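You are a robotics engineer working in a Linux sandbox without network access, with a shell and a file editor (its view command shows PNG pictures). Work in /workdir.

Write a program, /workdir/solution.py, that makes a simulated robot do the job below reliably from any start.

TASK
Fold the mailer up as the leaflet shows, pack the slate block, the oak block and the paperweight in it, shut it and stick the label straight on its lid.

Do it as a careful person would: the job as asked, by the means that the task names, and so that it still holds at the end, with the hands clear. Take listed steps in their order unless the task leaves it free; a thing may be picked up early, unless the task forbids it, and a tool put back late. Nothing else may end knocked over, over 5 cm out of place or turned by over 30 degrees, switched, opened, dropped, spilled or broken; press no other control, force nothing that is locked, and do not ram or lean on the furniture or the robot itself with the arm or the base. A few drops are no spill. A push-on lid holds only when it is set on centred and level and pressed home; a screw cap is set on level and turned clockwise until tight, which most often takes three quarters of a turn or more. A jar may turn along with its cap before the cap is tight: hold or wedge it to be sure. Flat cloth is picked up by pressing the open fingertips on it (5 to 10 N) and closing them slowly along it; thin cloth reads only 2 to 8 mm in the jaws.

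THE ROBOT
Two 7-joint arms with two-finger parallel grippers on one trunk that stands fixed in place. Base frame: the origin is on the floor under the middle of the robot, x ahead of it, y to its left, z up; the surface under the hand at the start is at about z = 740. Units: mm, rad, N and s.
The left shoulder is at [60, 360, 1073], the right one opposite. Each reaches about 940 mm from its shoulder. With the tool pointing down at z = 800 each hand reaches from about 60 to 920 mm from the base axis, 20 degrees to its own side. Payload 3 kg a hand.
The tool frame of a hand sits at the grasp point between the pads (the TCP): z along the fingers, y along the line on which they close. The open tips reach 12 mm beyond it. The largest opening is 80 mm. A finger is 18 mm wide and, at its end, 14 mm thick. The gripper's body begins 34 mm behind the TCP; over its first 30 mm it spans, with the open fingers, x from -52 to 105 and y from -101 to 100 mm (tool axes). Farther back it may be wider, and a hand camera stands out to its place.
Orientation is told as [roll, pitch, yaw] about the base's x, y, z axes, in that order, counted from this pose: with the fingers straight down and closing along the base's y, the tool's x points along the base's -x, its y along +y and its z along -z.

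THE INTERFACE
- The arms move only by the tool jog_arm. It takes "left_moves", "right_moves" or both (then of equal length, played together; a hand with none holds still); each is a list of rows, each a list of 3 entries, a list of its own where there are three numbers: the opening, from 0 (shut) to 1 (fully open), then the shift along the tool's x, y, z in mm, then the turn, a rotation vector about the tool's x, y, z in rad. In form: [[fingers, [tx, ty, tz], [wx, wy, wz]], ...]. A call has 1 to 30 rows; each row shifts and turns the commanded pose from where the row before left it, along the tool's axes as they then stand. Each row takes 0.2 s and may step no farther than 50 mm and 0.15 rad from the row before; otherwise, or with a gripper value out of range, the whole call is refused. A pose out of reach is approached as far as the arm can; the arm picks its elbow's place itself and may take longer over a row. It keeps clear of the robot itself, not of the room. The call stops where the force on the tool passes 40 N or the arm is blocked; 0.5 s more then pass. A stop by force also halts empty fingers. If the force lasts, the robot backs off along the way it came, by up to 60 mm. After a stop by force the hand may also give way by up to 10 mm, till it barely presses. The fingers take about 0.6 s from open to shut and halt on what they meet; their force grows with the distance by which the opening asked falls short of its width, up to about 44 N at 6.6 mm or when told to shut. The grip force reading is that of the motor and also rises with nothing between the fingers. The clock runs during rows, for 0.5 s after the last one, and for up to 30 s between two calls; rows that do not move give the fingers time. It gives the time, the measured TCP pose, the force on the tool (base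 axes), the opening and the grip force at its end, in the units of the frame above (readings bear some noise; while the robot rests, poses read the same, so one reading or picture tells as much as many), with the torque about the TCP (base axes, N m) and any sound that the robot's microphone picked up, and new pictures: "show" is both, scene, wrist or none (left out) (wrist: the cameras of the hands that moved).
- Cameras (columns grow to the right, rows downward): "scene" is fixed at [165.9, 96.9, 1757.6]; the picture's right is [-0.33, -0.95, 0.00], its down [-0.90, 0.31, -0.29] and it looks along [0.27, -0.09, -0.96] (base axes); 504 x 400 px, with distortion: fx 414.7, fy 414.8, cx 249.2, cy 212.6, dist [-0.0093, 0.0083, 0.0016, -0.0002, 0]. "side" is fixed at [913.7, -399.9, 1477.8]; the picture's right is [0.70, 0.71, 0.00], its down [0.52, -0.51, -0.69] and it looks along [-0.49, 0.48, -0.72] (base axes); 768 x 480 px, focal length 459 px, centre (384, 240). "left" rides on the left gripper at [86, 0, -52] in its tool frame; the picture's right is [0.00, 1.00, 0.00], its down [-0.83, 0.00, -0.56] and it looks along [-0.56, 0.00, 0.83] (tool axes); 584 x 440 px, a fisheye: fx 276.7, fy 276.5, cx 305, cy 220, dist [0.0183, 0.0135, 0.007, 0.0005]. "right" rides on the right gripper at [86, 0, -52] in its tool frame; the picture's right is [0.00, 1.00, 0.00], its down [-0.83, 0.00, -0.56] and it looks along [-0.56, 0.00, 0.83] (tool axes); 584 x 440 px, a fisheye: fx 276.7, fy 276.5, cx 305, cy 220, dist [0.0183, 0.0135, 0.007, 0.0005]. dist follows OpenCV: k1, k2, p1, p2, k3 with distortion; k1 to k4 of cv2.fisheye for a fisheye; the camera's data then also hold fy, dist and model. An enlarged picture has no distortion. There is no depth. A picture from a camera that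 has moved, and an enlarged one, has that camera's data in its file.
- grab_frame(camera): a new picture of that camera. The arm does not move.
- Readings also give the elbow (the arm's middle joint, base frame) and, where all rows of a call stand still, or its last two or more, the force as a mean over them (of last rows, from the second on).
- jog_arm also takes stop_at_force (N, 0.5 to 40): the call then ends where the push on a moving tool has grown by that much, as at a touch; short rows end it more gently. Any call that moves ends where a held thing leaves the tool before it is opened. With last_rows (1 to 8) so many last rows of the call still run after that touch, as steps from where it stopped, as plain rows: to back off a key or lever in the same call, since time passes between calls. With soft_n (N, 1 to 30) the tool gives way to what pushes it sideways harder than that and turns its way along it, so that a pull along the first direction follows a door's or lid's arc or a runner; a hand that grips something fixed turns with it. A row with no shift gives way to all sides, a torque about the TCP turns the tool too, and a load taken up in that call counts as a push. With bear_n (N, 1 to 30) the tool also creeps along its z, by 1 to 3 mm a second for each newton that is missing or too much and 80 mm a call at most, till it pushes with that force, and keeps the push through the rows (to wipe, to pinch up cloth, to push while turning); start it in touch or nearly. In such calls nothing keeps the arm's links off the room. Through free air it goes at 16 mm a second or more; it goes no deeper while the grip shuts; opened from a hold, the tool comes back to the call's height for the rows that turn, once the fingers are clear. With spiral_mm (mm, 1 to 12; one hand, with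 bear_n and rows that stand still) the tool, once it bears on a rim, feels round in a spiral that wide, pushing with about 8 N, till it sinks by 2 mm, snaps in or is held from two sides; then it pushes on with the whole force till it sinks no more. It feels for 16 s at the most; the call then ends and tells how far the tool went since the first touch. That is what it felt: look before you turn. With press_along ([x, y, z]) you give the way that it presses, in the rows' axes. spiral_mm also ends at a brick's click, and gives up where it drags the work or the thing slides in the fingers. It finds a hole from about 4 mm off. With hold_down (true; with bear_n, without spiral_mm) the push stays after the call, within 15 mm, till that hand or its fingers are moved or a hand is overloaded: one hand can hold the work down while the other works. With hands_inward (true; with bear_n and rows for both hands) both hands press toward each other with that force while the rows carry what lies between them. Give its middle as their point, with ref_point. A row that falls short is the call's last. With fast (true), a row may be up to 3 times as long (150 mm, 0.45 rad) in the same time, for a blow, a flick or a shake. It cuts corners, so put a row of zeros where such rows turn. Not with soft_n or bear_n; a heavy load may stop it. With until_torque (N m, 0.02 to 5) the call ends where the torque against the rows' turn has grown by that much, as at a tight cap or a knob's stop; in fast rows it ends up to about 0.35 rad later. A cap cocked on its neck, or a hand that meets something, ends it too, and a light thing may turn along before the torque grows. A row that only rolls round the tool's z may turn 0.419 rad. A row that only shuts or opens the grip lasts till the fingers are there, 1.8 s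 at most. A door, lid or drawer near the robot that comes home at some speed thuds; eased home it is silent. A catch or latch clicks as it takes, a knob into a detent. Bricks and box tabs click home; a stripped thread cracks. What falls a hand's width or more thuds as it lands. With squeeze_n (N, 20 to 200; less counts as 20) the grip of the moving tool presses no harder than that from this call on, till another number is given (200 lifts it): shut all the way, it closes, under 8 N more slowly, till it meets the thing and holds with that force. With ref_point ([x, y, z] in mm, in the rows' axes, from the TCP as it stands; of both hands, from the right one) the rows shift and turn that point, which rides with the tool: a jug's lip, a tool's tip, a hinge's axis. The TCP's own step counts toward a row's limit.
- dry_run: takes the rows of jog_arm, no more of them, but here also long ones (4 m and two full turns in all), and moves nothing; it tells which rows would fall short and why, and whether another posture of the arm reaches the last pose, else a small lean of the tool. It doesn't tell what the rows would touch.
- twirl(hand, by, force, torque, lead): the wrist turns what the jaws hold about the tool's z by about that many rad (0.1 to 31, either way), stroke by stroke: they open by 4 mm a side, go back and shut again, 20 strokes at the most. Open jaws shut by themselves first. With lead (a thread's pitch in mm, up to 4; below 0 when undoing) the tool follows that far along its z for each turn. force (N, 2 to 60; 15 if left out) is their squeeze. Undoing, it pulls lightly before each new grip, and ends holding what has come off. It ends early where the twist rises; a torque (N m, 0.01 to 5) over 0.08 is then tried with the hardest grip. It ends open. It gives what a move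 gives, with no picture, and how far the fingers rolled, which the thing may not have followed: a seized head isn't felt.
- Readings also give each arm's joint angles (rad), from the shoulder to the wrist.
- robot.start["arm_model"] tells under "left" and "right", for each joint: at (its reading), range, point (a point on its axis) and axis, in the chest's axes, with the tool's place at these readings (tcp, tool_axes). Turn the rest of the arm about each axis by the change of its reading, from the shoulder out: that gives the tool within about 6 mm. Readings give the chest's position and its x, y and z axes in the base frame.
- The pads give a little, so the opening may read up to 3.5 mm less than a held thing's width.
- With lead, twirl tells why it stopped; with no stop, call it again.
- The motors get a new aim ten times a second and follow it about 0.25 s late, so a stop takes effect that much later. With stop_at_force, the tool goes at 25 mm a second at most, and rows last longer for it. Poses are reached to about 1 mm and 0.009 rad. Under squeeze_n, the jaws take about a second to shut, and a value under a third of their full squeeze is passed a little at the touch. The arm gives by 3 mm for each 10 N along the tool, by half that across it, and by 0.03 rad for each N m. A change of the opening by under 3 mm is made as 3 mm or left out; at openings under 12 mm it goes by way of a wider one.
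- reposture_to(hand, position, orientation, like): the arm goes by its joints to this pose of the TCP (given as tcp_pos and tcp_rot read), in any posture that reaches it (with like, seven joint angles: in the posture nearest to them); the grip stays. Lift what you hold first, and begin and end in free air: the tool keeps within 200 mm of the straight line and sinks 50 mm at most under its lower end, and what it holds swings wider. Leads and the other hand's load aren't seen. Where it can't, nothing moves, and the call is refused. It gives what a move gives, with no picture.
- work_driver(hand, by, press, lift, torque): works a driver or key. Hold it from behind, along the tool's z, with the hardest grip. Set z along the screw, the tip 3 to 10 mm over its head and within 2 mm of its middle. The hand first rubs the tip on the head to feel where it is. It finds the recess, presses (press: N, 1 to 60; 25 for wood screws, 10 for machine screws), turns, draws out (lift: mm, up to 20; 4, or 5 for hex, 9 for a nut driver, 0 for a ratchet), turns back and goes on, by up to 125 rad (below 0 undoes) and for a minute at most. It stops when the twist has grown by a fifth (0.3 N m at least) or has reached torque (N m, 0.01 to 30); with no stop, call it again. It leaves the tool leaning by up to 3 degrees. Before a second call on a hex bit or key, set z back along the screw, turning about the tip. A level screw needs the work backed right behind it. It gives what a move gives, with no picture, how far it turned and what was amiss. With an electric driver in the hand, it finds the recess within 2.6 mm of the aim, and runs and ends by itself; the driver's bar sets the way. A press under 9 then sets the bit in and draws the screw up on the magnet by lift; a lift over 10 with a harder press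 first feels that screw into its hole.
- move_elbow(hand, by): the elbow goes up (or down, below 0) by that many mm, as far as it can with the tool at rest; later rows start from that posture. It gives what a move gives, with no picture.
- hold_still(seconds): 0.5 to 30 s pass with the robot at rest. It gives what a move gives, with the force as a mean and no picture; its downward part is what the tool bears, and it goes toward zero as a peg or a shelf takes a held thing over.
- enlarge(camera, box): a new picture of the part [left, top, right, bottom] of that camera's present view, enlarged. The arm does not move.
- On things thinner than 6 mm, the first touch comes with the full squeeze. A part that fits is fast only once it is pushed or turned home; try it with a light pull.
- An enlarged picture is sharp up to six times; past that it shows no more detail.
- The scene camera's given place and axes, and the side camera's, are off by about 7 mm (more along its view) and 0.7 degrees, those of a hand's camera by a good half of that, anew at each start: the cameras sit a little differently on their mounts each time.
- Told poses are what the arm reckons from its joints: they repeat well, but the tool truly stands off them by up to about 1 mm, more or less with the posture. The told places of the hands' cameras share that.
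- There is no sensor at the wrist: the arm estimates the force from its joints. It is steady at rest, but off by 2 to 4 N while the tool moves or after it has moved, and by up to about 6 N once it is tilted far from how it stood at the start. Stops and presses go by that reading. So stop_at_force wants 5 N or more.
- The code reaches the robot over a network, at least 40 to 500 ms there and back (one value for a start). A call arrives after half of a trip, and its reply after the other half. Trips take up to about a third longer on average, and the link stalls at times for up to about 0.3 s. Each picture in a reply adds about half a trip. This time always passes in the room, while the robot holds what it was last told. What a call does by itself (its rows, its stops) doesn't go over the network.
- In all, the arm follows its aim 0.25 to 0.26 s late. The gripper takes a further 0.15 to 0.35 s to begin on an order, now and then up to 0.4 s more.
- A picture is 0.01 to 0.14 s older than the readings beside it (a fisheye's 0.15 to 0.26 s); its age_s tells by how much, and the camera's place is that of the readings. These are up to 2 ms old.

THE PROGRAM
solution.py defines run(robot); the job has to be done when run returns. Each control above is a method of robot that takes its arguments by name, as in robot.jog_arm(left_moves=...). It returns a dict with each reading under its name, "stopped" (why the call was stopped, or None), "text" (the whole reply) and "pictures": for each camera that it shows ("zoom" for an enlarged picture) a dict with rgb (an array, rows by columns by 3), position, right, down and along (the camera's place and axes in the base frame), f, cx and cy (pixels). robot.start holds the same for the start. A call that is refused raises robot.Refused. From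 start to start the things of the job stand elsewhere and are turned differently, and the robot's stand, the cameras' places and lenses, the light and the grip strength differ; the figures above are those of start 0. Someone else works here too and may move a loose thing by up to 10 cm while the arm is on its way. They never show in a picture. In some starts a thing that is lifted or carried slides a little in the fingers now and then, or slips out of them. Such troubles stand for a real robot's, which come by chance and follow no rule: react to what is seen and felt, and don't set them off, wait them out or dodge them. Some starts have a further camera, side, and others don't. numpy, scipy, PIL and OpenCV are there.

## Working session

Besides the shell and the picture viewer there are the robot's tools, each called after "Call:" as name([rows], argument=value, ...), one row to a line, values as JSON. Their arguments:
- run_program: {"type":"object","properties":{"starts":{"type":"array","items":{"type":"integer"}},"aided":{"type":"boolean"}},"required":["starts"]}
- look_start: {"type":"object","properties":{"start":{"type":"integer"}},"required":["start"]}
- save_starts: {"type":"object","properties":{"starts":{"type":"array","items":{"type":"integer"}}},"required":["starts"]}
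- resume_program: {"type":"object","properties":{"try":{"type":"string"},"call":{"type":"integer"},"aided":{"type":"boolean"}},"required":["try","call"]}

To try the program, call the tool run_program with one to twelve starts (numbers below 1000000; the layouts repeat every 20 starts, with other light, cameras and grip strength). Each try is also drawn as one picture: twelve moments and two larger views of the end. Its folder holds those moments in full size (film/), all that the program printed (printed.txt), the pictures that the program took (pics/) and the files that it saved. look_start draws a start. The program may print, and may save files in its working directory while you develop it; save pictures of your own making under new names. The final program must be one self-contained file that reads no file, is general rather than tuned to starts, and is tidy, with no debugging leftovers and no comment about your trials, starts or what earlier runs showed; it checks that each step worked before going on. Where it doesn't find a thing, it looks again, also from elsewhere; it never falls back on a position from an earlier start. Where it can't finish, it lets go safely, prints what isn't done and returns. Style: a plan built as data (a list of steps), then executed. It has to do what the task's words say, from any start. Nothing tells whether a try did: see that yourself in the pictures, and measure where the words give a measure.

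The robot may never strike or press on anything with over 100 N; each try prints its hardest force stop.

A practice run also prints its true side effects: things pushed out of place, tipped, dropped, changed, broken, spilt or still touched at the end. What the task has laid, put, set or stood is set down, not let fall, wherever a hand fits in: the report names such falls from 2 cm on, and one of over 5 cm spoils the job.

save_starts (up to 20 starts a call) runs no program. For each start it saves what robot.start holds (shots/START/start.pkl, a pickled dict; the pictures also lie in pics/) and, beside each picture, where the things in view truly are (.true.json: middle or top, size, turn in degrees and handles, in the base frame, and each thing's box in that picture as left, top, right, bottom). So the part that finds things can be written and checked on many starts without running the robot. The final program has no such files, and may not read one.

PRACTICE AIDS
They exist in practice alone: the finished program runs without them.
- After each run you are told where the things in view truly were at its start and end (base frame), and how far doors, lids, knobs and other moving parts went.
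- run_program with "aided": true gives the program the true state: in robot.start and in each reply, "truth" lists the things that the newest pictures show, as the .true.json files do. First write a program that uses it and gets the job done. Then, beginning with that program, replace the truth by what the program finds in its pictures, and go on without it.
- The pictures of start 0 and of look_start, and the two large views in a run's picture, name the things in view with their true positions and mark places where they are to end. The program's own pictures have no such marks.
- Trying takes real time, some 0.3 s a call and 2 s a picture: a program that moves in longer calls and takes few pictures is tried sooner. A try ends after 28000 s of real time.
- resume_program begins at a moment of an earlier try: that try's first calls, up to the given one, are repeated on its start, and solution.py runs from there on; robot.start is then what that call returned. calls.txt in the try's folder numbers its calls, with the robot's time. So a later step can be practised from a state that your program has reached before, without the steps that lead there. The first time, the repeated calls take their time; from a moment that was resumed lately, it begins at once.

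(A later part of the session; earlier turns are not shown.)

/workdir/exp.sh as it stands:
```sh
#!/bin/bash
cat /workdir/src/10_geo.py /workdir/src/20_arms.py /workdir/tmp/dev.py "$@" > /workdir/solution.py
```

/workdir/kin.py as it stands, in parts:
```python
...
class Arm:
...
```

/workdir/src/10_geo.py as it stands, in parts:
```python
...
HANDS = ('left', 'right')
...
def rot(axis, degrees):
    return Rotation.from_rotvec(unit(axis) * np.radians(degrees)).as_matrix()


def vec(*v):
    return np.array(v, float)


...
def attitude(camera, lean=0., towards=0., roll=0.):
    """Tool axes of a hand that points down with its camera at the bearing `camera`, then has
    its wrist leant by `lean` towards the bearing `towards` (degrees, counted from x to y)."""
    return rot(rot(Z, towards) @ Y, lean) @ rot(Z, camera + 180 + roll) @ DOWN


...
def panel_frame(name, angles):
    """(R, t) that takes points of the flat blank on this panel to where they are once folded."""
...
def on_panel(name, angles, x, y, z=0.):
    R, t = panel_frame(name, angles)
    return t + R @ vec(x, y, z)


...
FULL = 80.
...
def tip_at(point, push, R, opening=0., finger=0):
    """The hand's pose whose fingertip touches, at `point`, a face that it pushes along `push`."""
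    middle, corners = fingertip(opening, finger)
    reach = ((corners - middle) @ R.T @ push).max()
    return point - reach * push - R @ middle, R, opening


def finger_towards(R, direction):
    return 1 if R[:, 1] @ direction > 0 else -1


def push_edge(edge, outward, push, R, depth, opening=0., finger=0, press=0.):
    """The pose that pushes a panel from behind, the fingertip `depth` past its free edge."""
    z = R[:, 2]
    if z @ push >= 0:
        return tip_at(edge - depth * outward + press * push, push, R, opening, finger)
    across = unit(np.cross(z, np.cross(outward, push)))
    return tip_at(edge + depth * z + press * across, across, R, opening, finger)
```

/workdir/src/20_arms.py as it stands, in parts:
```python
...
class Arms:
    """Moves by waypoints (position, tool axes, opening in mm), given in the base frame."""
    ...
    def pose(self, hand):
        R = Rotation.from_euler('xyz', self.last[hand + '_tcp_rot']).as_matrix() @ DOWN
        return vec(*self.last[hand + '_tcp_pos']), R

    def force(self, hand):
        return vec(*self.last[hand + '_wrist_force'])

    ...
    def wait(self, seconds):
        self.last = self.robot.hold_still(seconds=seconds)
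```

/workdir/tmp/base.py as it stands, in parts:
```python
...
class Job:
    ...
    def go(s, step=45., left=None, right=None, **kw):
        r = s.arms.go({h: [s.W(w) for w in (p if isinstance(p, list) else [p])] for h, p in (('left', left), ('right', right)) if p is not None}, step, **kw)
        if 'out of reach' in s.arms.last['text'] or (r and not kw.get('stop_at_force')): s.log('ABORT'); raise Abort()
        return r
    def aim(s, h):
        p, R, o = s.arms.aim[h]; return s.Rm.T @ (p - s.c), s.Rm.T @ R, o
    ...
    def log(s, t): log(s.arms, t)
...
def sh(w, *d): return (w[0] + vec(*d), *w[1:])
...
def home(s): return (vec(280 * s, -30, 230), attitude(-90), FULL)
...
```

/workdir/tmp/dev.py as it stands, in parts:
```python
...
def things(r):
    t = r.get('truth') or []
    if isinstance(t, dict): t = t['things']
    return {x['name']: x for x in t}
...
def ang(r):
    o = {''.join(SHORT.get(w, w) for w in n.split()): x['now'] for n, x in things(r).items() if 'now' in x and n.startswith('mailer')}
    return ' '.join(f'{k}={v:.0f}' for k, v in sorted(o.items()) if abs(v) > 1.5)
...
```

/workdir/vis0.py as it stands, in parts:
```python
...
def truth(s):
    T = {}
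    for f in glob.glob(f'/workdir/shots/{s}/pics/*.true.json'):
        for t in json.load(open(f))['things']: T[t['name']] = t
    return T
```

View /workdir/start0/pics/000_side.png

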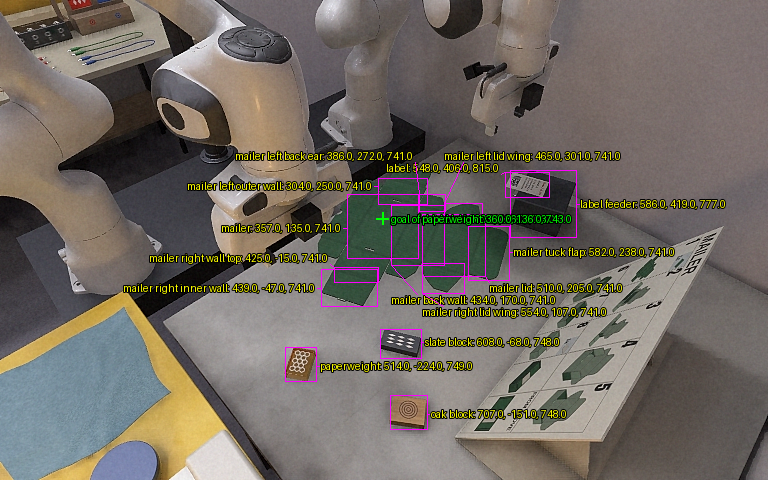

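View /workdir/start0/pics/000_scene.png

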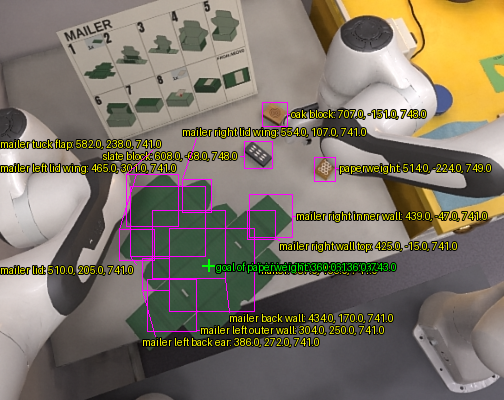

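```bash
cd /workdir && cat runs/021_start8/printed.txt runs/022_start9/printed.txt; cat runs/022_start9/calls.txt | cut -c1-400; ls runs/022_start9 runs/022_start9/*/ ; cat > tmp/e15.py <<'EOF'
def main(j):
    a = j.arms
    w = tip_at(vec(0, 0, 3), -Z, attitude(-90), FULL)
    j.go(left=[sh(w, 0, 0, 120), sh(w, 0, 0, 6)], right=home(1))
    j.go(3, left=sh(w, 0, 0, -6), stop_at_force=5); j.log('touch')
    z0 = j.aim('left')[0][2]; print(z0 - w[0][2])
    for press in (1.5, 4):
        p = j.aim('left')[0]; p[2] = z0 - press
        j.go(2, left=(p,)); j.log(f'press {press}')
        for d in ((0, -1), (1, 0), (0, 1)):
            for k in range(4):
                j.go(3, left=sh(j.aim('left'), 6 * d[0], 6 * d[1], 0)); j.log(f'  {d}')
EOF
./exp.sh tmp/base.py tmp/e15.py
```

```text
down t=5.3 [] m[556.0, 77.0, 741.0],-90.0,0 l:F[-7.1  4.1 11.2] e[0. 0. 0.] r:F[ 0.9 -1.  -0.8] e[-0.3  0.1 -0.1]
STOP 7.3 stopped in row 6 (left hand): the force on the tool passed its limit at 40 N (the readings are from after the stop); the commanded pose is now the measured one
dragged t=7.3 [] m[519.0, 79.0, 742.0],-91.0,0 l:F[-2.6  2.4 -0.8] e[0. 0. 0.] r:F[ 1.1 -1.  -1. ] e[-0.1  0.1 -0.3]
NOTE 10.2 right hand out of reach, approached as far as the arm can: row 4 (row 4: the arm would meet the other arm; short by 39.0 mm and 0.07 rad)
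hold t=13.2 [] m[519.0, 79.0, 741.0],-91.0,0 l:F[-3.4  1.9 -0.1] e[0. 0. 0.] r:F[ 2.2 -0.6  0. ] e[ 64.9 -92.3 146.1]
dz,dy 142.3 73.99304582157745
deeper t=20.2 [] m[519.0, 79.0, 741.0],-91.0,0 l:F[-9.3  7.  26.2] e[-0.1 -0.1  4.5] r:F[ 2.2 -0.4 -0.8] e[ 64.1 -88.9 146.6]
pre t=29.1 [] m[519.0, 79.0, 741.0],-91.0,0 l:F[-6.9  5.8 25.3] e[ 0.1 -0.3  4.5] r:F[ 1.1  0.7 -0.6] e[ 61.9 -74.1 146.2]
lift t=32.0 [] m[519.0, 79.0, 741.0],-91.0,0 l:F[-6.8  5.6 25.2] e[ 0.1 -0.4  4.5] r:F[ 1.   0.4 -1.5] e[ 61.7 -72.6 146.6]
rest t=34.9 [] m[519.0, 79.0, 741.0],-91.0,0 l:F[-6.6  5.7 25.1] e[ 0.2 -0.4  4.5] r:F[ 1.4 -0.5 -0.4] e[ 62.5 -77.5 146. ]
pre2 t=36.6 [] m[519.0, 79.0, 741.0],-91.0,0 l:F[-6.6  5.5 25.1] e[ 0.2 -0.4  4.5] r:F[ 1.1 -0.6 -1.5] e[ 62.2 -75.7 145.9]
30 t=38.9 [] m[519.0, 79.0, 741.0],-91.0,0 l:F[-6.5  5.3 25.1] e[ 0.2 -0.4  4.5] r:F[ 2.  -1.  -2.1] e[ 62.1 -74.  146.7]
60 t=41.0 [] m[519.0, 79.0, 741.0],-91.0,0 l:F[-6.6  5.6 24.6] e[ 0.3 -0.5  4.5] r:F[ 1.5 -1.  -0.7] e[ 64.6 -67.1 145.9]
130 t=44.7 [] m[519.0, 79.0, 741.0],-91.0,0 l:F[-6.7  5.7 25. ] e[ 0.3 -0.5  4.5] r:F[ 2.8 -0.2  1.2] e[ 68.1 -48.2 146.2]
141 t=54.7 [] m[519.0, 79.0, 741.0],-91.0,0 l:F[-6.4  5.2 25.2] e[ 0.4 -0.7  4.3] r:F[ 1.5 -1.1  1.4] e[ 68.4 -46.1 146.3]
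front done t=58.6 [] m[519.0, 78.0, 741.0],-91.0,0 l:F[-5.9  5.2 24.4] e[ 0.5 -0.7  4.3] r:F[ 1.3 -1.4 -1. ] e[ 65.3 -67.9 145.8]
STOP 59.8 stopped in row 3 (left hand): the force on the tool passed its limit at 40 N (the readings are from after the stop); the commanded pose is now the measured one
NOTE 63.6 right hand out of reach, approached as far as the arm can: row 13 (row 13: the arm is stretched; short by 12.0 mm and 0.0 rad)
hold t=66.5 [] m[524.0, 78.0, 741.0],-91.0,0 l:F[-5.1  3.2 12.9] e[0. 0. 0.] r:F[ 1.8 -1.1  0.9] e[ -20.7 -158.8  248.4]
NOTE 69.4 right hand out of reach, approached as far as the arm can: row 1 (row 1: the arm is stretched; short by 21.0 mm and 0.0 rad)
dz,dy 244.09999999999997 -26.78496168269686
pre t=74.8 [] m[525.0, 78.0, 741.0],-91.0,0 l:F[-6.2  3.5 15.8] e[ 0.2 -0.1  0. ] r:F[2.5 0.1 1. ] e[ -21.8 -167.9   19.8]
10 t=77.2 [] m[525.0, 78.0, 741.0],-91.0,0 l:F[-4.8  2.7 12.4] e[ 0.3 -0.2  0. ] r:F[ 1.6 -1.4 -0.9] e[ -21.3 -169.7   20.9]
20 t=79.5 [] m[525.0, 78.0, 741.0],-91.0,0 l:F[-4.9  3.  12.6] e[ 0.3 -0.2  0. ] r:F[ 2.7  0.2 -0.4] e[ -21.  -173.3   20.6]
30 t=81.4 [] m[525.0, 78.0, 741.0],-91.0,0 l:F[-5.8  3.5 15. ] e[ 0.4 -0.2  0. ] r:F[ 2.4 -0.2 -0.1] e[ -20.5 -177.6   21.3]
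45 t=83.9 [] m[525.0, 78.0, 741.0],-91.0,0 l:F[-6.1  3.6 15.3] e[ 0.4 -0.2  0. ] r:F[ 2.  -1.4 -1.4] e[ -19.8 -186.6   21.4]
rest t=87.1 [] m[525.0, 78.0, 741.0],-91.0,0 l:F[-5.7  3.1 14.4] e[ 0.5 -0.3  0. ] r:F[ 0.8 -0.2 -0.1] e[ -21.6 -166.7   20. ]
down t=6.0 [] m[357.0, 194.0, 741.0],-97.0,0 l:F[-2.6  1.2 14.1] e[0.7 0.3 3.6] r:F[-0.3  0.7  0.3] e[-0.2 -0.6  0.3]
STOP 7.6 stopped in row 4 (left hand): the force on the tool passed its limit at 40 N (the readings are from after the stop); the commanded pose is now the measured one
ABORT t=7.6 [] m[349.0, 190.0, 741.0],-97.0,0 l:F[ 1.4 -0.3  1.7] e[0. 0. 0.] r:F[ 0.7  2.  -0.3] e[-0.  -0.9  0.1]
1 3.2 s jog_arm
2 4.8 s jog_arm
3 6.0 s jog_arm
4 7.6 s jog_arm
runs/022_start9:
calls.txt
film
film.png
pics
printed.txt
solution.py

runs/022_start9/film/:
00_0s.png
01_0s.png
02_0s.png
03_6s.png
04_6s.png
05_6s.png
06_6s.png
07_6s.png
08_6s.png
09_8s.png
10_8s.png
11_8s.png

runs/022_start9/pics/:
000_left.json
000_left.png
000_right.json
000_right.png
000_scene.json
000_scene.png
000_side.json
000_side.png
```

Call:
run_program(starts=[8], aided=true)

```text
start 8: the program ran to its end; ended at 11 s after 8 calls; force stops 1, the hardest at 40 N; side effects: gift mailer is still touched; picture: runs/023_start8/film.png
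truly, at the start (base frame, mm): mailer middle [555.0, 78.0, 741.0], turned -90.0 degrees; slate block middle [777.0, -94.0, 748.0], turned -9.0 degrees; mailer inside top [559.0, 78.0, 743.0], turned -90.0 degrees; oak block middle [777.0, -162.0, 748.0], turned 4.0 degrees; paperweight middle [607.0, -241.0, 749.0], turned -11.0 degrees; label middle [692.0, 383.0, 815.0], turned -107.0 degrees; mailer left front ear middle [473.0, 191.0, 741.0], turned to -0.0 degrees (shut 90.0, open 0.0); mailer left outer wall middle [556.0, 205.0, 741.0], turned to -0.0 degrees (shut 90.0, open 0.0); mailer left wall top middle [556.0, 242.0, 741.0], turned to -0.0 degrees (shut 90.0, open 0.0); mailer left inner wall middle [557.0, 278.0, 741.0], turned to -0.0 degrees (shut 90.0, open 0.0); mailer front wall middle [471.0, 78.0, 741.0], turned to 0.0 degrees (shut 90.0, open 0.0); mailer left back ear middle [640.0, 190.0, 741.0], turned to 0.0 degrees (shut 90.0, open 0.0); mailer back wall middle [640.0, 77.0, 741.0], turned to -0.0 degrees (shut 90.0, open 0.0); mailer right inner wall middle [554.0, -122.0, 741.0], turned to -0.0 degrees (shut 90.0, open 0.0); mailer right wall top middle [554.0, -86.0, 741.0], turned to -0.0 degrees (shut 90.0, open 0.0); mailer right outer wall middle [554.0, -49.0, 741.0], turned to -0.0 degrees (shut 90.0, open 0.0)
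truly, at the end (base frame, mm): mailer middle [547.0, 76.0, 741.0], turned -90.0 degrees; slate block middle [777.0, -94.0, 748.0], turned -9.0 degrees; mailer inside top [551.0, 76.0, 743.0], turned -90.0 degrees; oak block middle [777.0, -162.0, 748.0], turned 4.0 degrees; paperweight middle [607.0, -241.0, 749.0], turned -11.0 degrees; label middle [692.0, 383.0, 815.0], turned -107.0 degrees; mailer front wall middle [462.0, 76.0, 742.0], turned to 0.1 degrees (shut 90.0, open 0.0); mailer back wall middle [632.0, 75.0, 741.0], turned to -0.0 degrees (shut 90.0, open 0.0); mailer right outer wall middle [546.0, -51.0, 742.0], turned to 0.0 degrees (shut 90.0, open 0.0); mailer right front ear middle [463.0, -37.0, 742.0], turned to 0.0 degrees (shut 90.0, open 0.0); mailer left outer wall middle [548.0, 203.0, 742.0], turned to 0.0 degrees (shut 90.0, open 0.0); mailer left front ear middle [464.0, 189.0, 742.0], turned to 0.0 degrees (shut 90.0, open 0.0); mailer right back ear middle [630.0, -37.0, 742.0], turned to 0.0 degrees (shut 90.0, open 0.0); mailer left back ear middle [631.0, 188.0, 742.0], turned to 0.0 degrees (shut 90.0, open 0.0); mailer right wall top middle [546.0, -88.0, 742.0], turned to -0.0 degrees (shut 90.0, open 0.0); mailer left wall top middle [548.0, 239.0, 742.0], turned to -0.0 degrees (shut 90.0, open 0.0)
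truly, parts that move: mailer left front ear turns from 90 (shut) to 0 (open) degrees: -0 at the start, -0 to -0 on the way, 0 at the end; mailer left outer wall turns from 90 (shut) to 0 (open) degrees: -0 at the start, -0 to -0 on the way, 0 at the end; mailer left wall top turns from 90 (shut) to 0 (open) degrees: -0 at the start, -0 to -0 on the way, -0 at the end; mailer left inner wall turns from 90 (shut) to 0 (open) degrees: -0 at the start, -0 to -0 on the way, -0 at the end; mailer front wall turns from 90 (shut) to 0 (open) degrees: 0 at the start, 0 to 0.1 on the way, 0.1 at the end; mailer left back ear turns from 90 (shut) to 0 (open) degrees: 0 at the start, 0 to 0 on the way, 0 at the end; mailer back wall turns from 90 (shut) to 0 (open) degrees: -0 at the start, -0 to -0 on the way, -0 at the end; mailer right inner wall turns from 90 (shut) to 0 (open) degrees: -0 at the start, -0 to -0 on the way, -0 at the end
touch t=3.9 [] m[555.0, 78.0, 741.0],-90.0,0 l:F[-1.9  0.9  0.1] e[0. 0. 0.] r:F[ 0.9 -1.3 -0.1] e[-0.3 -0.1 -0.1]
0.10000000000002274
press 1.5 t=4.8 [] m[555.0, 78.0, 741.0],-90.0,0 l:F[-2.6  1.2  2.1] e[0.  0.  1.5] r:F[ 1.1 -1.3 -0.1] e[-0.3 -0.2 -0.1]
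  (0, -1) t=5.8 [] m[553.0, 78.0, 741.0],-90.0,0 l:F[0.  2.  5.3] e[ 0.7 -0.3  1.6] r:F[ 1.1 -1.3  0.1] e[-0.4 -0.2 -0.1]
  (0, -1) t=6.9 [] m[552.0, 77.0, 741.0],-90.0,0 l:F[1.2 1.7 2. ] e[ 1.  -0.5  1.5] r:F[ 1.1 -1.6 -0.3] e[-0.3 -0.2 -0.2]
  (0, -1) t=8.0 [] m[550.0, 77.0, 741.0],-90.0,0 l:F[1.  0.2 3.4] e[ 1.3 -0.6  1.7] r:F[ 1.1 -1.3  0. ] e[-0.3 -0.2 -0.2]
  (0, -1) t=9.1 [] m[547.0, 77.0, 741.0],-90.0,0 l:F[0.5 1.2 2.3] e[ 1.3 -0.3  1.5] r:F[ 1.  -1.3  0.1] e[-0.3 -0.1 -0.2]
STOP 10.4 stopped in row 2 (left hand): the force on the tool passed its limit at 40 N (the readings are from after the stop); the commanded pose is now the measured one
ABORT t=10.4 [] m[547.0, 76.0, 741.0],-90.0,0 l:F[-3.9  2.2  3.2] e[0. 0. 0.] r:F[ 1.  -1.2  0. ] e[-0.3 -0.2 -0.2]
```

```bash
cd /workdir
python3 - <<'EOF'
from kin import *
np.set_printoptions(precision=2,suppress=True,linewidth=200)
for h in ('left','right'):
    a=Arm(h); print(h,a.rng.T,a.at,sep='\n')
from vis0 import *
for s in range(20):
    T=truth(s); m=T['mailer']; f=T.get('label feeder',{})
    print(s,m['centre'][:2],m['yaw'],'feeder',f.get('centre',[0,0])[:2],f.get('yaw'),[T[k]['centre'][:2] for k in ('slate block','oak block','paperweight') if k in T])
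EOF
```

```text
left
[[-2.86 -1.73 -2.86  0.1  -2.86 -0.58 -3.65]
 [ 2.86  1.73  2.86  3.04  2.86  3.12  2.08]]
[ 0.25 -0.19  0.1   2.5   0.03  0.84  0.33]
right
[[-2.86 -1.73 -2.86  0.1  -2.86 -0.58 -3.65]
 [ 2.86  1.73  2.86  3.04  2.86  3.12  2.08]]
[ 0.3  -0.04  0.08  2.12  0.    1.06  0.38]
0 [357.0, 135.0] -65.0 feeder [586.0, 419.0] -72.0 [[608.0, -68.0], [707.0, -151.0], [514.0, -224.0]]
1 [612.0, 166.0] 177.0 feeder [681.0, 435.0] -90.0 [[634.0, -288.0], [725.0, -261.0], [569.0, -191.0]]
2 [471.0, 0.0] -68.0 feeder [729.0, 342.0] -80.0 [[669.0, -121.0], [579.0, -265.0], [421.0, -274.0]]
3 [644.0, 215.0] -35.0 feeder [605.0, 515.0] -92.0 [[705.0, -178.0], [508.0, 22.0], [458.0, -54.0]]
4 [358.0, 77.0] -74.0 feeder [600.0, 366.0] -122.0 [[545.0, -211.0], [641.0, -278.0], [608.0, -115.0]]
5 [543.0, 164.0] -99.0 feeder [0, 0] None [[696.0, -118.0], [619.0, -36.0], [474.0, -141.0]]
6 [562.0, 141.0] -55.0 feeder [782.0, 429.0] -100.0 [[675.0, -180.0], [784.0, -316.0], [612.0, -241.0]]
7 [611.0, 207.0] -100.0 feeder [0, 0] None [[701.0, -182.0], [681.0, -299.0], [767.0, -47.0]]
8 [555.0, 78.0] -90.0 feeder [0, 0] None [[777.0, -94.0], [777.0, -162.0], [607.0, -241.0]]
9 [356.0, 194.0] -97.0 feeder [480.0, 484.0] -52.0 [[605.0, -1.0], [422.0, -135.0], [514.0, -164.0]]
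10 [387.0, 94.0] -128.0 feeder [658.0, 359.0] -64.0 [[683.0, -136.0], [537.0, -265.0], [552.0, -171.0]]
11 [350.0, 243.0] -115.0 feeder [573.0, 437.0] -116.0 [[422.0, -46.0], [520.0, -85.0], [509.0, 26.0]]
12 [484.0, 141.0] -129.0 feeder [731.0, 421.0] -115.0 [[701.0, -135.0], [595.0, -157.0], [792.0, -147.0]]
13 [459.0, 174.0] 150.0 feeder [0, 0] None [[719.0, -74.0], [639.0, -233.0], [542.0, -130.0]]
14 [364.0, 50.0] -78.0 feeder [463.0, 468.0] -124.0 [[692.0, -154.0], [603.0, -119.0], [684.0, 31.0]]
15 [375.0, 118.0] -120.0 feeder [646.0, 375.0] -58.0 [[679.0, -91.0], [614.0, -231.0], [527.0, -216.0]]
16 [525.0, 28.0] -2.0 feeder [735.0, 433.0] -111.0 [[704.0, -99.0], [647.0, -202.0], [492.0, -184.0]]
17 [535.0, 118.0] -71.0 feeder [584.0, 400.0] -82.0 [[431.0, -170.0], [605.0, -190.0], [765.0, -137.0]]
18 [523.0, 149.0] -88.0 feeder [687.0, 384.0] -83.0 [[814.0, -150.0], [659.0, -68.0], [729.0, -253.0]]
19 [381.0, 53.0] -71.0 feeder [584.0, 418.0] -78.0 [[643.0, -136.0], [552.0, -152.0], [321.0, -218.0]]
```

```bash
cd /workdir && cat > tmp/base.py <<'EOF'
TABLE = 740.
class Abort(Exception): pass
def sh(w, *d): return (w[0] + vec(*d), *w[1:])
HAND = {1: 'right', -1: 'left'}
def bearing(R):
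    """The camera's bearing once the hand is stood upright, within the wrist's range."""
    axis = np.cross(R[:, 2], -Z)
    if np.linalg.norm(axis) > 1e-6:
        R = rot(axis, np.degrees(np.arccos(np.clip(-R[2, 2], -1, 1)))) @ R
    return (np.degrees(np.arctan2(R[1, 0], R[0, 0])) - 56) % 360 + 56
class Job:
    def __init__(s, robot):
        s.arms = Arms(robot); s.robot = robot; s.locate(); s.safe = 150
    def locate(s):
        m = things(s.arms.last)['mailer']; s.c = vec(*m['centre'][:2], TABLE); s.Rm = rot(Z, m['yaw']); s.yaw = m['yaw']
    def W(s, w):
        p, R, o = (*w, None, None)[:3]
        return (None if p is None else s.c + s.Rm @ p, None if R is None else s.Rm @ R, o)
    def M(s, w): return s.Rm.T @ (w[0] - s.c), s.Rm.T @ w[1], w[2]
    def go(s, paths, step=45., **kw):
        r = s.arms.go({h: [s.W(w) for w in (p if isinstance(p, list) else [p])] for h, p in paths.items()}, step, **kw)
        if 'out of reach' in s.arms.last['text'] or (r and 'as much as was asked' not in r): s.log('ABORT'); s.q(); raise Abort()
        return r
    def aim(s, h): return s.M(s.arms.aim[h])
    def at(s, h): return s.Rm.T @ (s.arms.pose(h)[0] - s.c)
    def push(s, h): return -s.Rm.T @ s.arms.force(h)
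    def log(s, t):
        a = s.arms; m = things(a.last).get('mailer', {})
        print(f"{t} t={a.last['t']:.0f} [{ang(a.last)}] m{np.round(m.get('centre', [0])).astype(int)},{m.get('yaw')},{m.get('tilt')}", *(f"{h[0]}{np.round(s.push(h)).astype(int)}" for h in HANDS))
    def q(s): print('   q', *(f"{h[0]}{np.round(s.arms.last[h + '_joint angles'], 1).tolist()}" for h in HANDS))
    def route(s, h, w, safe=None):
        p, R, o = s.aim(h); top = s.safe if safe is None else safe
        a, b = vec(*p[:2], max(p[2], top)), vec(*w[0][:2], max(w[0][2], top))
        b0, b1 = bearing(s.Rm @ R), bearing(s.Rm @ w[1])
        mid = [((a + b) / 2, s.Rm.T @ attitude((b0 + b1) / 2), w[2])] if abs(b1 - b0) > 120 else []
        return [(a, R, o), *mid, (b, w[1], w[2]), w]
    def travel(s, h, w, safe=None): s.go({h: s.route(h, w, safe)})
    def home(s, h):
        side = 1 if h == 'left' else -1
        s.travel(h, s.M((vec(480, s.c[1] + 330 * side, 1020), attitude(180), FULL)))
    def touch(s, h, w, reach=7):
        """Comes down on what is under the pose w; gives how much higher it is than thought."""
        s.go({h: sh(w, 0, 0, -reach)}, 2.5, stop_at_force=5)
        return s.at(h)[2] - w[0][2]
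    def press(s, h, n, along=-Z, rate=2.8):
        f0 = s.push(h) @ along
        for _ in range(3):
            lack = n - s.push(h) @ along
            if lack < 3: break
            s.go({h: sh(s.aim(h), *(along * min(lack / rate, 7)))}, 2)
def run(robot):
    try: main(Job(robot))
    except Abort: pass
def corner_at(point, R, inward):
    f = -finger_towards(R, inward)
    return point - R @ vec(np.sign(R[:, 0] @ inward) * 8.5, f * 40, 12), R, FULL
def path(name, xy, A, R, d, press, finger):
    Rp, _ = panel_frame(name, A); u = Rp @ (Y * np.sign(xy[1]))
    return push_edge(on_panel(name, A, *xy), u, Rp[:, 2], R, d, FULL, finger, press)
def front(j, N=12, P=24):
    a = j.arms; m = 1 if (j.yaw + 270) % 360 > 180 else -1; L, H = HAND[m], HAND[-m]
    hold = lambda x: tip_at(vec(x * m, 30, 3), -Z, attitude(-90, 33, 90), FULL)
    R = attitude(-90 + 25 * m)
    def E(al, pr): return corner_at(on_panel('front', {'front': al}, 78 * m, -118.3 + pr, 0), R, Y)
    j.travel(L, sh(E(0, -10), 0, 0, 6)); dz = j.touch(L, E(0, -10)); j.go({L: sh(E(0, -10), 0, 0, dz + 3)})
    j.travel(H, sh(hold(30), 0, 0, 6)); dh = j.touch(H, hold(30)); j.press(H, P); j.q()
    Q = lambda al, pr: sh(E(al, pr), 0, 0, dz + .4)
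    j.go({L: [Q(0, -8), Q(0, -3)]}, 3); f0 = j.push(L); j.log(f'dz {dz:.1f} {dh:.1f}')
    pr = 6; j.go({L: Q(0, pr)}, 1.5); n = (j.push(L) - f0)[1]; j.log(f'N={n:.1f}')
    pr = float(np.clip(pr + (N - n) / 1.3, 5, 16)); j.go({L: Q(0, pr)}, 1.5); j.log(f'pr={pr:.1f}')
    for al in (12, 24, 32, 40):
        j.go({L: [Q(x, pr) for x in (al - 4, al)]}, 3); j.log(al)
    j.go({L: [Q(30, pr - 2), Q(20, pr - 4), Q(14, 2), Q(14, -12), sh(Q(14, -12), 0, 0, 30)]}, 4); j.log('rest')
    j.go({H: sh(j.aim(H), 0, 0, 18)}, 4); j.locate()
    R = attitude(-90 - 25 * m); f = finger_towards(R, -X * m)
    def F(al, pr=None, depth=None):
        return path('front', (m * np.interp(al, [40, 100], [35, 72]), -118.3), {'front': al}, attitude(-90 - m * np.interp(al, [50, 90], [25, 0]), np.interp(al, [0, 80], [15, 10]), -90),
                    np.interp(al, [8, 14, 40, 80], [5, 8, 8, 12]), np.interp(al, [30, 70, 90], [6, 4, 1.5]) if pr is None else pr, f)
    j.go({H: sh(hold(-30), 0, 0, 6), L: sh(F(8, -10), 0, 0, 30)}); j.touch(H, hold(-30)); j.press(H, 20)
    j.go({L: sh(F(8, -10), 0, 0, dz)}, 10); j.go({L: sh(F(8), 0, 0, dz)}, 3); j.log('pre')
    j.go({L: [F(x) for x in (14, 22, 30)]}, 4); j.log(30)
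    j.go({L: [F(x) for x in (40, 50, 60)]}, 6); j.log(60)
    j.go({L: [F(x) for x in range(70, 131, 10)]}, 10); j.log(130)
    j.go({L: F(141)}, 4); a.wait(8); j.log(141); j.q()
    j.go({L: [F(x) for x in range(125, 64, -15)] + [sh(F(65), 0, -10, 0), sh(F(65), 0, -10, 60)]}, 14)
    j.go({H: sh(j.aim(H), 0, 0, 18)}, 4); j.log('front done'); j.home(H); j.locate()
    return m
EOF
cat > tmp/e16.py <<'EOF'
def main(j):
    front(j)
EOF
./exp.sh tmp/base.py tmp/e16.py
for s in "459 174 150" "525 28 -2" "356 194 -97" "644 215 -35" "612 166 177" "357 135 -65" "350 243 -115" "611 207 -100"; do echo == $s; python3 fake.py $s | grep '!!' | head -5; done
```

```text
== 459 174 150
   !! call 1 t=7 gap 150 ('fore', 'hub', 18) err 225.8 limit 0.01 q6 0.74 low 260 ('l7', 'left')
   !! call 2 t=8 gap 209 ('fore', 'hub', 0) err 230.3 limit 0.01 q6 1.56 low 260 ('l7', 'left')
   !! call 3 t=10 gap 209 ('fore', 'hub', 1) err 356.4 limit 0.01 q6 1.56 low 262 ('l7', 'left')
   !! call 4 t=14 gap -67 ('fore', 'hub', 15) err 0.0 limit 0.11 q6 -0.43 low 98 ('l7', 'right')
   !! call 5 t=16 gap 20 ('fore', 'plate', 0) err 0.0 limit 0.15 q6 -0.42 low 92 ('l7', 'right')
== 525 28 -2
== 356 194 -97
   !! call 1 t=3 gap 185 ('body', 'body', 0) err 73.7 limit 0.01 q6 0.69 low 182 ('l7', 'left')
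   !! call 2 t=4 gap 335 ('fore', 'hub', 0) err 78.2 limit 0.01 q6 1.14 low 181 ('l7', 'left')
   !! call 3 t=5 gap 336 ('fore', 'hub', 1) err 89.7 limit 0.01 q6 1.14 low 181 ('l7', 'left')
   !! call 4 t=9 gap 25 ('l7', 'cam', 11) err 0.0 limit 0.72 q6 1.06 low 98 ('l7', 'right')
   !! call 9 t=16 gap 44 ('l7', 'hub', 1) err 90.3 limit 0.01 q6 1.14 low 181 ('l7', 'left')
== 644 215 -35
   !! call 1 t=4 gap 26 ('body', 'hub', 11) err 0.0 limit 0.69 q6 0.83 low 116 ('l7', 'right')
   !! call 28 t=54 gap 32 ('cam', 'body', 2) err 4.9 limit 0.34 q6 0.98 low 147 ('l7', 'right')
== 612 166 177
== 357 135 -65
== 350 243 -115
   !! call 1 t=3 gap 185 ('body', 'body', 0) err 17.1 limit 0.00 q6 0.42 low 116 ('l7', 'left')
   !! call 2 t=4 gap 496 ('l7', 'body', 0) err 0.0 limit 0.09 q6 0.63 low 110 ('l7', 'left')
   !! call 3 t=5 gap 496 ('l7', 'body', 0) err 0.0 limit 0.09 q6 0.74 low 113 ('l7', 'left')
   !! call 9 t=16 gap 67 ('bb', 'cam', 3) err 0.0 limit 0.09 q6 0.75 low 110 ('l7', 'left')
   !! call 16 t=31 gap 47 ('bb', 'cam', 0) err 9.7 limit 0.00 q6 0.57 low 126 ('l7', 'left')
== 611 207 -100
   !! call 4 t=8 gap 81 ('l7', 'body', 13) err 211.6 limit 0.64 q6 1.06 low 268 ('upper', 'right')
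   !! call 5 t=10 gap 81 ('l7', 'body', 2) err 217.7 limit 0.64 q6 1.61 low 268 ('upper', 'right')
   !! call 6 t=11 gap 81 ('l7', 'body', 3) err 223.8 limit 0.64 q6 1.61 low 268 ('upper', 'right')
   !! call 7 t=12 gap 81 ('l7', 'body', 3) err 229.9 limit 0.64 q6 1.61 low 268 ('upper', 'right')
   !! call 8 t=14 gap 80 ('l7', 'body', 3) err 236.1 limit 0.64 q6 1.62 low 268 ('upper', 'right')
```

```bash
cd /workdir && python3 - <<'EOF' > tmp/layouts.py
from vis0 import *
print('LAY =', [(*truth(s)['mailer']['centre'][:2], truth(s)['mailer']['yaw']) for s in range(20)])
print('EDGE = [250,350,350,350,250,350,350,450,350,200,250,200,350,300,250,250,300,300,400,250]')
EOF
cat >> tmp/base.py <<'EOF'
import re
def dry(j, paths):
    rows, _ = j.arms.rows({h: [j.W(w) for w in p] for h, p in paths.items()}, 3000, 3.2)
    return j.robot.dry_run(**{h + '_moves': r for h, r in rows.items()})
EOF
cat > tmp/e17.py <<'EOF'
def main(j):
    first = True
    for s, (x, y, yaw) in enumerate(LAY):
        j.c = vec(x, y, TABLE); j.Rm = rot(Z, yaw)
        for m in (1, -1):
            L, H = HAND[m], HAND[-m]
            hold = lambda x: tip_at(vec(x * m, 30, 3), -Z, attitude(-90, 33, 90), FULL)
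            R = attitude(-90 + 25 * m)
            E = corner_at(vec(78 * m, -118.3, 0), R, Y)
            f = finger_towards(attitude(-90 - 25 * m), -X * m)
            def F(al):
                return path('front', (m * np.interp(al, [40, 100], [35, 72]), -118.3), {'front': al}, attitude(-90 - m * np.interp(al, [50, 90], [25, 0]), np.interp(al, [0, 80], [15, 10]), -90),
                    np.interp(al, [8, 14, 40, 80], [5, 8, 8, 12]), 2, f)
            rl = j.route(L, E); rh = j.route(H, hold(30))
            pl = rl + [E] * len(rh) + [F(8), F(90), F(141)]; ph = [(None,)] * len(rl) + rh + [hold(-30)] * 3
            try: r = dry(j, {L: pl, H: ph})
            except Exception as e: print(s, m, e); continue
            if first: print(r.keys(), r['text'][:600]); first = False
            print(s, (x, y, yaw), m, len(pl), r['text'].replace('\n', ' ')[:420])
EOF
./exp.sh tmp/base.py tmp/layouts.py tmp/e17.py
```

```text
(no output)
```

Call:
run_program(starts=[8], aided=true)

```text
start 8: the program ran to its end; ended at 8 s after 40 calls; force stops 0; side effects: none; picture: runs/024_start8/film.png
truly, at the start (base frame, mm): mailer middle [555.0, 78.0, 741.0], turned -90.0 degrees; slate block middle [777.0, -94.0, 748.0], turned -9.0 degrees; mailer inside top [559.0, 78.0, 743.0], turned -90.0 degrees; oak block middle [777.0, -162.0, 748.0], turned 4.0 degrees; paperweight middle [607.0, -241.0, 749.0], turned -11.0 degrees; label middle [692.0, 383.0, 815.0], turned -107.0 degrees; mailer left front ear middle [473.0, 191.0, 741.0], turned to -0.0 degrees (shut 90.0, open 0.0); mailer left outer wall middle [556.0, 205.0, 741.0], turned to -0.0 degrees (shut 90.0, open 0.0); mailer left wall top middle [556.0, 242.0, 741.0], turned to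 -0.0 degrees (shut 90.0, open 0.0); mailer left inner wall middle [557.0, 278.0, 741.0], turned to -0.0 degrees (shut 90.0, open 0.0); mailer front wall middle [471.0, 78.0, 741.0], turned to 0.0 degrees (shut 90.0, open 0.0); mailer left back ear middle [640.0, 190.0, 741.0], turned to 0.0 degrees (shut 90.0, open 0.0); mailer back wall middle [640.0, 77.0, 741.0], turned to -0.0 degrees (shut 90.0, open 0.0); mailer right inner wall middle [554.0, -122.0, 741.0], turned to -0.0 degrees (shut 90.0, open 0.0); mailer right wall top middle [554.0, -86.0, 741.0], turned to -0.0 degrees (shut 90.0, open 0.0); mailer right outer wall middle [554.0, -49.0, 741.0], turned to -0.0 degrees (shut 90.0, open 0.0)
truly, at the end (base frame, mm): mailer middle [555.0, 78.0, 741.0], turned -90.0 degrees; slate block middle [777.0, -94.0, 748.0], turned -9.0 degrees; mailer inside top [559.0, 78.0, 743.0], turned -90.0 degrees; oak block middle [777.0, -162.0, 748.0], turned 4.0 degrees; paperweight middle [607.0, -241.0, 749.0], turned -11.0 degrees; label middle [692.0, 383.0, 815.0], turned -107.0 degrees; mailer left front ear middle [473.0, 191.0, 741.0], turned to -0.0 degrees (shut 90.0, open 0.0); mailer left outer wall middle [556.0, 205.0, 741.0], turned to -0.0 degrees (shut 90.0, open 0.0); mailer left wall top middle [556.0, 242.0, 741.0], turned to -0.0 degrees (shut 90.0, open 0.0); mailer left inner wall middle [557.0, 278.0, 741.0], turned to -0.0 degrees (shut 90.0, open 0.0); mailer front wall middle [471.0, 78.0, 741.0], turned to 0.0 degrees (shut 90.0, open 0.0); mailer left back ear middle [640.0, 190.0, 741.0], turned to 0.0 degrees (shut 90.0, open 0.0); mailer back wall middle [640.0, 77.0, 741.0], turned to -0.0 degrees (shut 90.0, open 0.0); mailer right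 inner wall middle [554.0, -122.0, 741.0], turned to -0.0 degrees (shut 90.0, open 0.0); mailer right wall top middle [554.0, -86.0, 741.0], turned to -0.0 degrees (shut 90.0, open 0.0); mailer right outer wall middle [554.0, -49.0, 741.0], turned to -0.0 degrees (shut 90.0, open 0.0)
truly, parts that move: mailer left front ear turns from 90 (shut) to 0 (open) degrees: -0 at the start, -0 to -0 on the way, -0 at the end; mailer left outer wall turns from 90 (shut) to 0 (open) degrees: -0 at the start, -0 to -0 on the way, -0 at the end; mailer left wall top turns from 90 (shut) to 0 (open) degrees: -0 at the start, -0 to -0 on the way, -0 at the end; mailer left inner wall turns from 90 (shut) to 0 (open) degrees: -0 at the start, -0 to -0 on the way, -0 at the end; mailer front wall turns from 90 (shut) to 0 (open) degrees: 0 at the start, 0 to 0 on the way, 0 at the end; mailer left back ear turns from 90 (shut) to 0 (open) degrees: 0 at the start, 0 to 0 on the way, 0 at the end; mailer back wall turns from 90 (shut) to 0 (open) degrees: -0 at the start, -0 to -0 on the way, -0 at the end; mailer right inner wall turns from 90 (shut) to 0 (open) degrees: -0 at the start, -0 to -0 on the way, -0 at the end
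 posture of the arm reaches the last pose)
12 (484.0, 141.0, -129.0) -1 9 every row is in reach
13 (459.0, 174.0, 150.0) 1 9 left hand would fall short: row 5 (row 5: the arm would meet the other arm; short by 123.0 mm and 1.955 rad; another posture of the arm reaches the last pose) right hand would fall short: row 2, 3, 4, 5, 6, 7, 8, 9 (row 2: the arm would meet the other arm; short by 258.0 mm and 0.803 rad; no clear posture reaches the last pose from here; it does with the tool turned by [0.07, -0.244, 0.035] rad about the base axes)
13 (459.0, 174.0, 150.0) -1 11 left hand would fall short: row 3, 4, 5, 6, 7, 8, 9, 10, 11 (row 3: joint 2, 7 at its end (1 is at the shoulder); short by 52.0 mm and 1.152 rad; another posture of the arm reaches the last pose) right hand would fall short: row 6, 7, 8, 9, 10, 11 (row 6: the arm would meet the other arm; short by 45.0 mm and 0.279 rad; another posture of the arm reaches the last pose)
14 (364.0, 50.0, -78.0) 1 9 every row is in reach
14 (364.0, 50.0, -78.0) -1 9 every row is in reach
15 (375.0, 118.0, -120.0) 1 9 right hand would fall short: row 7 (row 7: the arm would meet the robot's body; short by 5.0 mm and 0.087 rad; another posture of the arm reaches the last pose)
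15 (375.0, 118.0, -120.0) -1 9 left hand would fall short: row 9 (row 9: the arm would meet the other arm; short by 52.0 mm and 0.0 rad; another posture of the arm reaches the last pose) right hand would fall short: row 5, 6, 7 (row 5: the arm would meet the other arm; short by 13.0 mm and 0.035 rad; another posture of the arm reaches the last pose)
16 (525.0, 28.0, -2.0) 1 9 every row is in reach
16 (525.0, 28.0, -2.0) -1 9 left hand would fall short: row 7, 8, 9 (row 7: joint 2, 7 at its end (1 is at the shoulder); short by 11.0 mm and 0.175 rad; another posture of the arm reaches the last pose)
17 (535.0, 118.0, -71.0) 1 9 every row is in reach
17 (535.0, 118.0, -71.0) -1 9 right hand would fall short: row 5, 6, 7, 8, 9 (row 5: the arm is stretched; short by 30.0 mm and 0.052 rad; no clear posture reaches the last pose from here; it does with the tool turned by [0.419, -0.244, -0.209] rad about the base axes)
18 (523.0, 149.0, -88.0) 1 9 every row is in reach
18 (523.0, 149.0, -88.0) -1 9 right hand would fall short: row 5, 6, 7 (row 5: the arm is stretched; short by 24.0 mm and 0.035 rad; another posture of the arm reaches the last pose)
19 (381.0, 53.0, -71.0) 1 9 every row is in reach
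19 (381.0, 53.0, -71.0) -1 9 every row is in reach
```

```bash
cd /workdir && sed -e 's/would fall short//g; s/the arm would meet/meet/g; s/; another posture of the arm reaches the last pose/;AP/g; s/no clear posture reaches[^)]*//g; s/(1 is at the shoulder)//g' runs/024_start8/printed.txt | cut -c1-230 | head -32
```

```text
dict_keys(['stopped', 'text', 'every row is in reach', 'truth', 'pictures']) every row is in reach
0 (357.0, 135.0, -65.0) 1 9 every row is in reach
0 (357.0, 135.0, -65.0) -1 9 left hand : row 2, 3, 4, 5, 6, 7, 8 (row 2: joint 2, 4 at its end ; short by 49.0 mm and 0.0 rad;AP)
1 (612.0, 166.0, 177.0) 1 9 left hand : row 5, 6, 7 (row 5: meet the other arm; short by 159.0 mm and 1.658 rad;AP) right hand : row 2, 3, 4, 7, 8, 9 (row 2: meet the other arm; short by 205.0 mm and 0.506 rad; )
1 (612.0, 166.0, 177.0) -1 9 right hand : row 5, 6, 7 (row 5: meet the other arm; short by 22.0 mm and 0.105 rad;AP)
2 (471.0, 0.0, -68.0) 1 9 every row is in reach
2 (471.0, 0.0, -68.0) -1 9 every row is in reach
3 (644.0, 215.0, -35.0) 1 9 every row is in reach
3 (644.0, 215.0, -35.0) -1 9 left hand : row 9 (row 9: meet the other arm; short by 52.0 mm and 0.0 rad;AP) right hand : row 5, 6, 7, 8, 9 (row 5: the arm is stretched; short by 175.0 mm and 0.419 rad; )
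4 (358.0, 77.0, -74.0) 1 9 every row is in reach
4 (358.0, 77.0, -74.0) -1 9 left hand : row 7 (row 7: meet the robot's body; short by 10.0 mm and 0.157 rad;AP)
5 (543.0, 164.0, -99.0) 1 9 every row is in reach
5 (543.0, 164.0, -99.0) -1 9 right hand : row 5, 6, 7 (row 5: the arm is stretched; short by 33.0 mm and 0.052 rad;AP)
6 (562.0, 141.0, -55.0) 1 9 every row is in reach
6 (562.0, 141.0, -55.0) -1 9 right hand : row 5, 6, 7, 8, 9 (row 5: the arm is stretched; short by 73.0 mm and 0.157 rad; )
7 (611.0, 207.0, -100.0) 1 9 left hand : row 5 (row 5: meet the other arm; short by 195.0 mm and 0.611 rad;AP) right hand : row 2, 3, 4, 5 (row 2: meet the other arm; short by 64.0 mm and 0.052 rad; )
7 (611.0, 207.0, -100.0) -1 9 right hand : row 5, 6, 7, 8, 9 (row 5: the arm is stretched; short by 124.0 mm and 0.175 rad; )
8 (555.0, 78.0, -90.0) 1 9 every row is in reach
8 (555.0, 78.0, -90.0) -1 9 right hand : row 6 (row 6: the arm is stretched; short by 33.0 mm and 0.0 rad;AP)
9 (356.0, 194.0, -97.0) 1 9 every row is in reach
9 (356.0, 194.0, -97.0) -1 9 left hand : row 2, 3, 4, 5, 6, 7, 8, 9 (row 2: joint 4 at its end ; short by 55.0 mm and 0.105 rad;AP)
10 (387.0, 94.0, -128.0) 1 9 every row is in reach
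10 (387.0, 94.0, -128.0) -1 9 every row is in reach
11 (350.0, 243.0, -115.0) 1 9 right hand : row 7, 8 (row 7: meet the robot's body; short by 31.0 mm and 0.489 rad;AP)
11 (350.0, 243.0, -115.0) -1 9 left hand : row 2, 3, 7, 8 (row 2: joint 2, 4 at its end ; short by 21.0 mm and 0.07 rad;AP) right hand : row 5, 6, 7 (row 5: meet the other arm; short by 60.0 mm and 0.087 rad; 
12 (484.0, 141.0, -129.0) 1 9 right hand : row 2, 3, 4, 5 (row 2: meet the other arm; short by 70.0 mm and 0.052 rad;AP)
12 (484.0, 141.0, -129.0) -1 9 every row is in reach
13 (459.0, 174.0, 150.0) 1 9 left hand : row 5 (row 5: meet the other arm; short by 123.0 mm and 1.955 rad;AP) right hand : row 2, 3, 4, 5, 6, 7, 8, 9 (row 2: meet the other arm; short by 258.0 mm and 0.803 rad; )
13 (459.0, 174.0, 150.0) -1 11 left hand : row 3, 4, 5, 6, 7, 8, 9, 10, 11 (row 3: joint 2, 7 at its end ; short by 52.0 mm and 1.152 rad;AP) right hand : row 6, 7, 8, 9, 10, 11 (row 6: meet the other arm; short by 45.0 mm and 0.2
14 (364.0, 50.0, -78.0) 1 9 every row is in reach
14 (364.0, 50.0, -78.0) -1 9 every row is in reach
15 (375.0, 118.0, -120.0) 1 9 right hand : row 7 (row 7: meet the robot's body; short by 5.0 mm and 0.087 rad;AP)
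```

```bash
cd /workdir && cat > tmp/e17.py <<'EOF'
def main(j):
    a = j.arms
    a.go({'left': (vec(450, 430, 1000), attitude(180), FULL), 'right': (vec(450, -300, 1000), attitude(180), FULL)})
    for s, (x, y, yaw) in enumerate(LAY):
        j.c = vec(x, y, TABLE); j.Rm = rot(Z, yaw); out = ''
        for L, H in (('right', 'left'), ('left', 'right')):
            if L == 'right' and (yaw + 270) % 360 < 100 or L == 'left' and (yaw + 270) % 360 > 230: continue
            def ok(pl, ph):
                rl, rh = j.route(L, pl[0]), j.route(H, ph)
                n = max(len(rl), len(rh)); rl = rl[:1] * (n - len(rl)) + rl; rh = rh[:1] * (n - len(rh)) + rh
                r = dry(j, {L: rl + pl[1:], H: rh})
                t = r['text']
                return '+' if r['every row is in reach'] else 'o' if 'other arm' in t else 'b' if 'body' in t else 's' if 'stretched' in t else 'j'
            hold = lambda x, d: tip_at(vec(x, 28, 3), -Z, attitude(-90 + d, 33, 90 + d), FULL)
            out += f'  {L}: p1'
            for m in (1, -1):
                out += ' ' + ''.join(ok([corner_at(vec(78 * m, -118.3, 0), attitude(-90 + 25 * m), Y)], hold(30 * m, d)) for d in (-25, 0, 25))
            out += ' p2'
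            for m in (1, -1):
              for lean in (15, 4):
                f = finger_towards(attitude(-90 - 25 * m), -X * m)
                def F(al):
                    return path('front', (m * np.interp(al, [40, 100], [35, 72]), -118.3), {'front': al}, attitude(-90 - m * np.interp(al, [50, 90], [25, 0]), np.interp(al, [0, 80], [lean, 8]), -90),
                        np.interp(al, [8, 14, 40, 80], [5, 8, 8, 12]), 2, f)
                out += ' ' + ''.join(ok([F(8), F(50), F(90), F(141)], hold(-30 * m, d)) for d in (-25, 0, 25))
        print(f'{s:2d}', (int(x), int(y), int(yaw)), out)
EOF
./exp.sh tmp/base.py tmp/layouts.py tmp/e17.py
```

```text
(no output)
```

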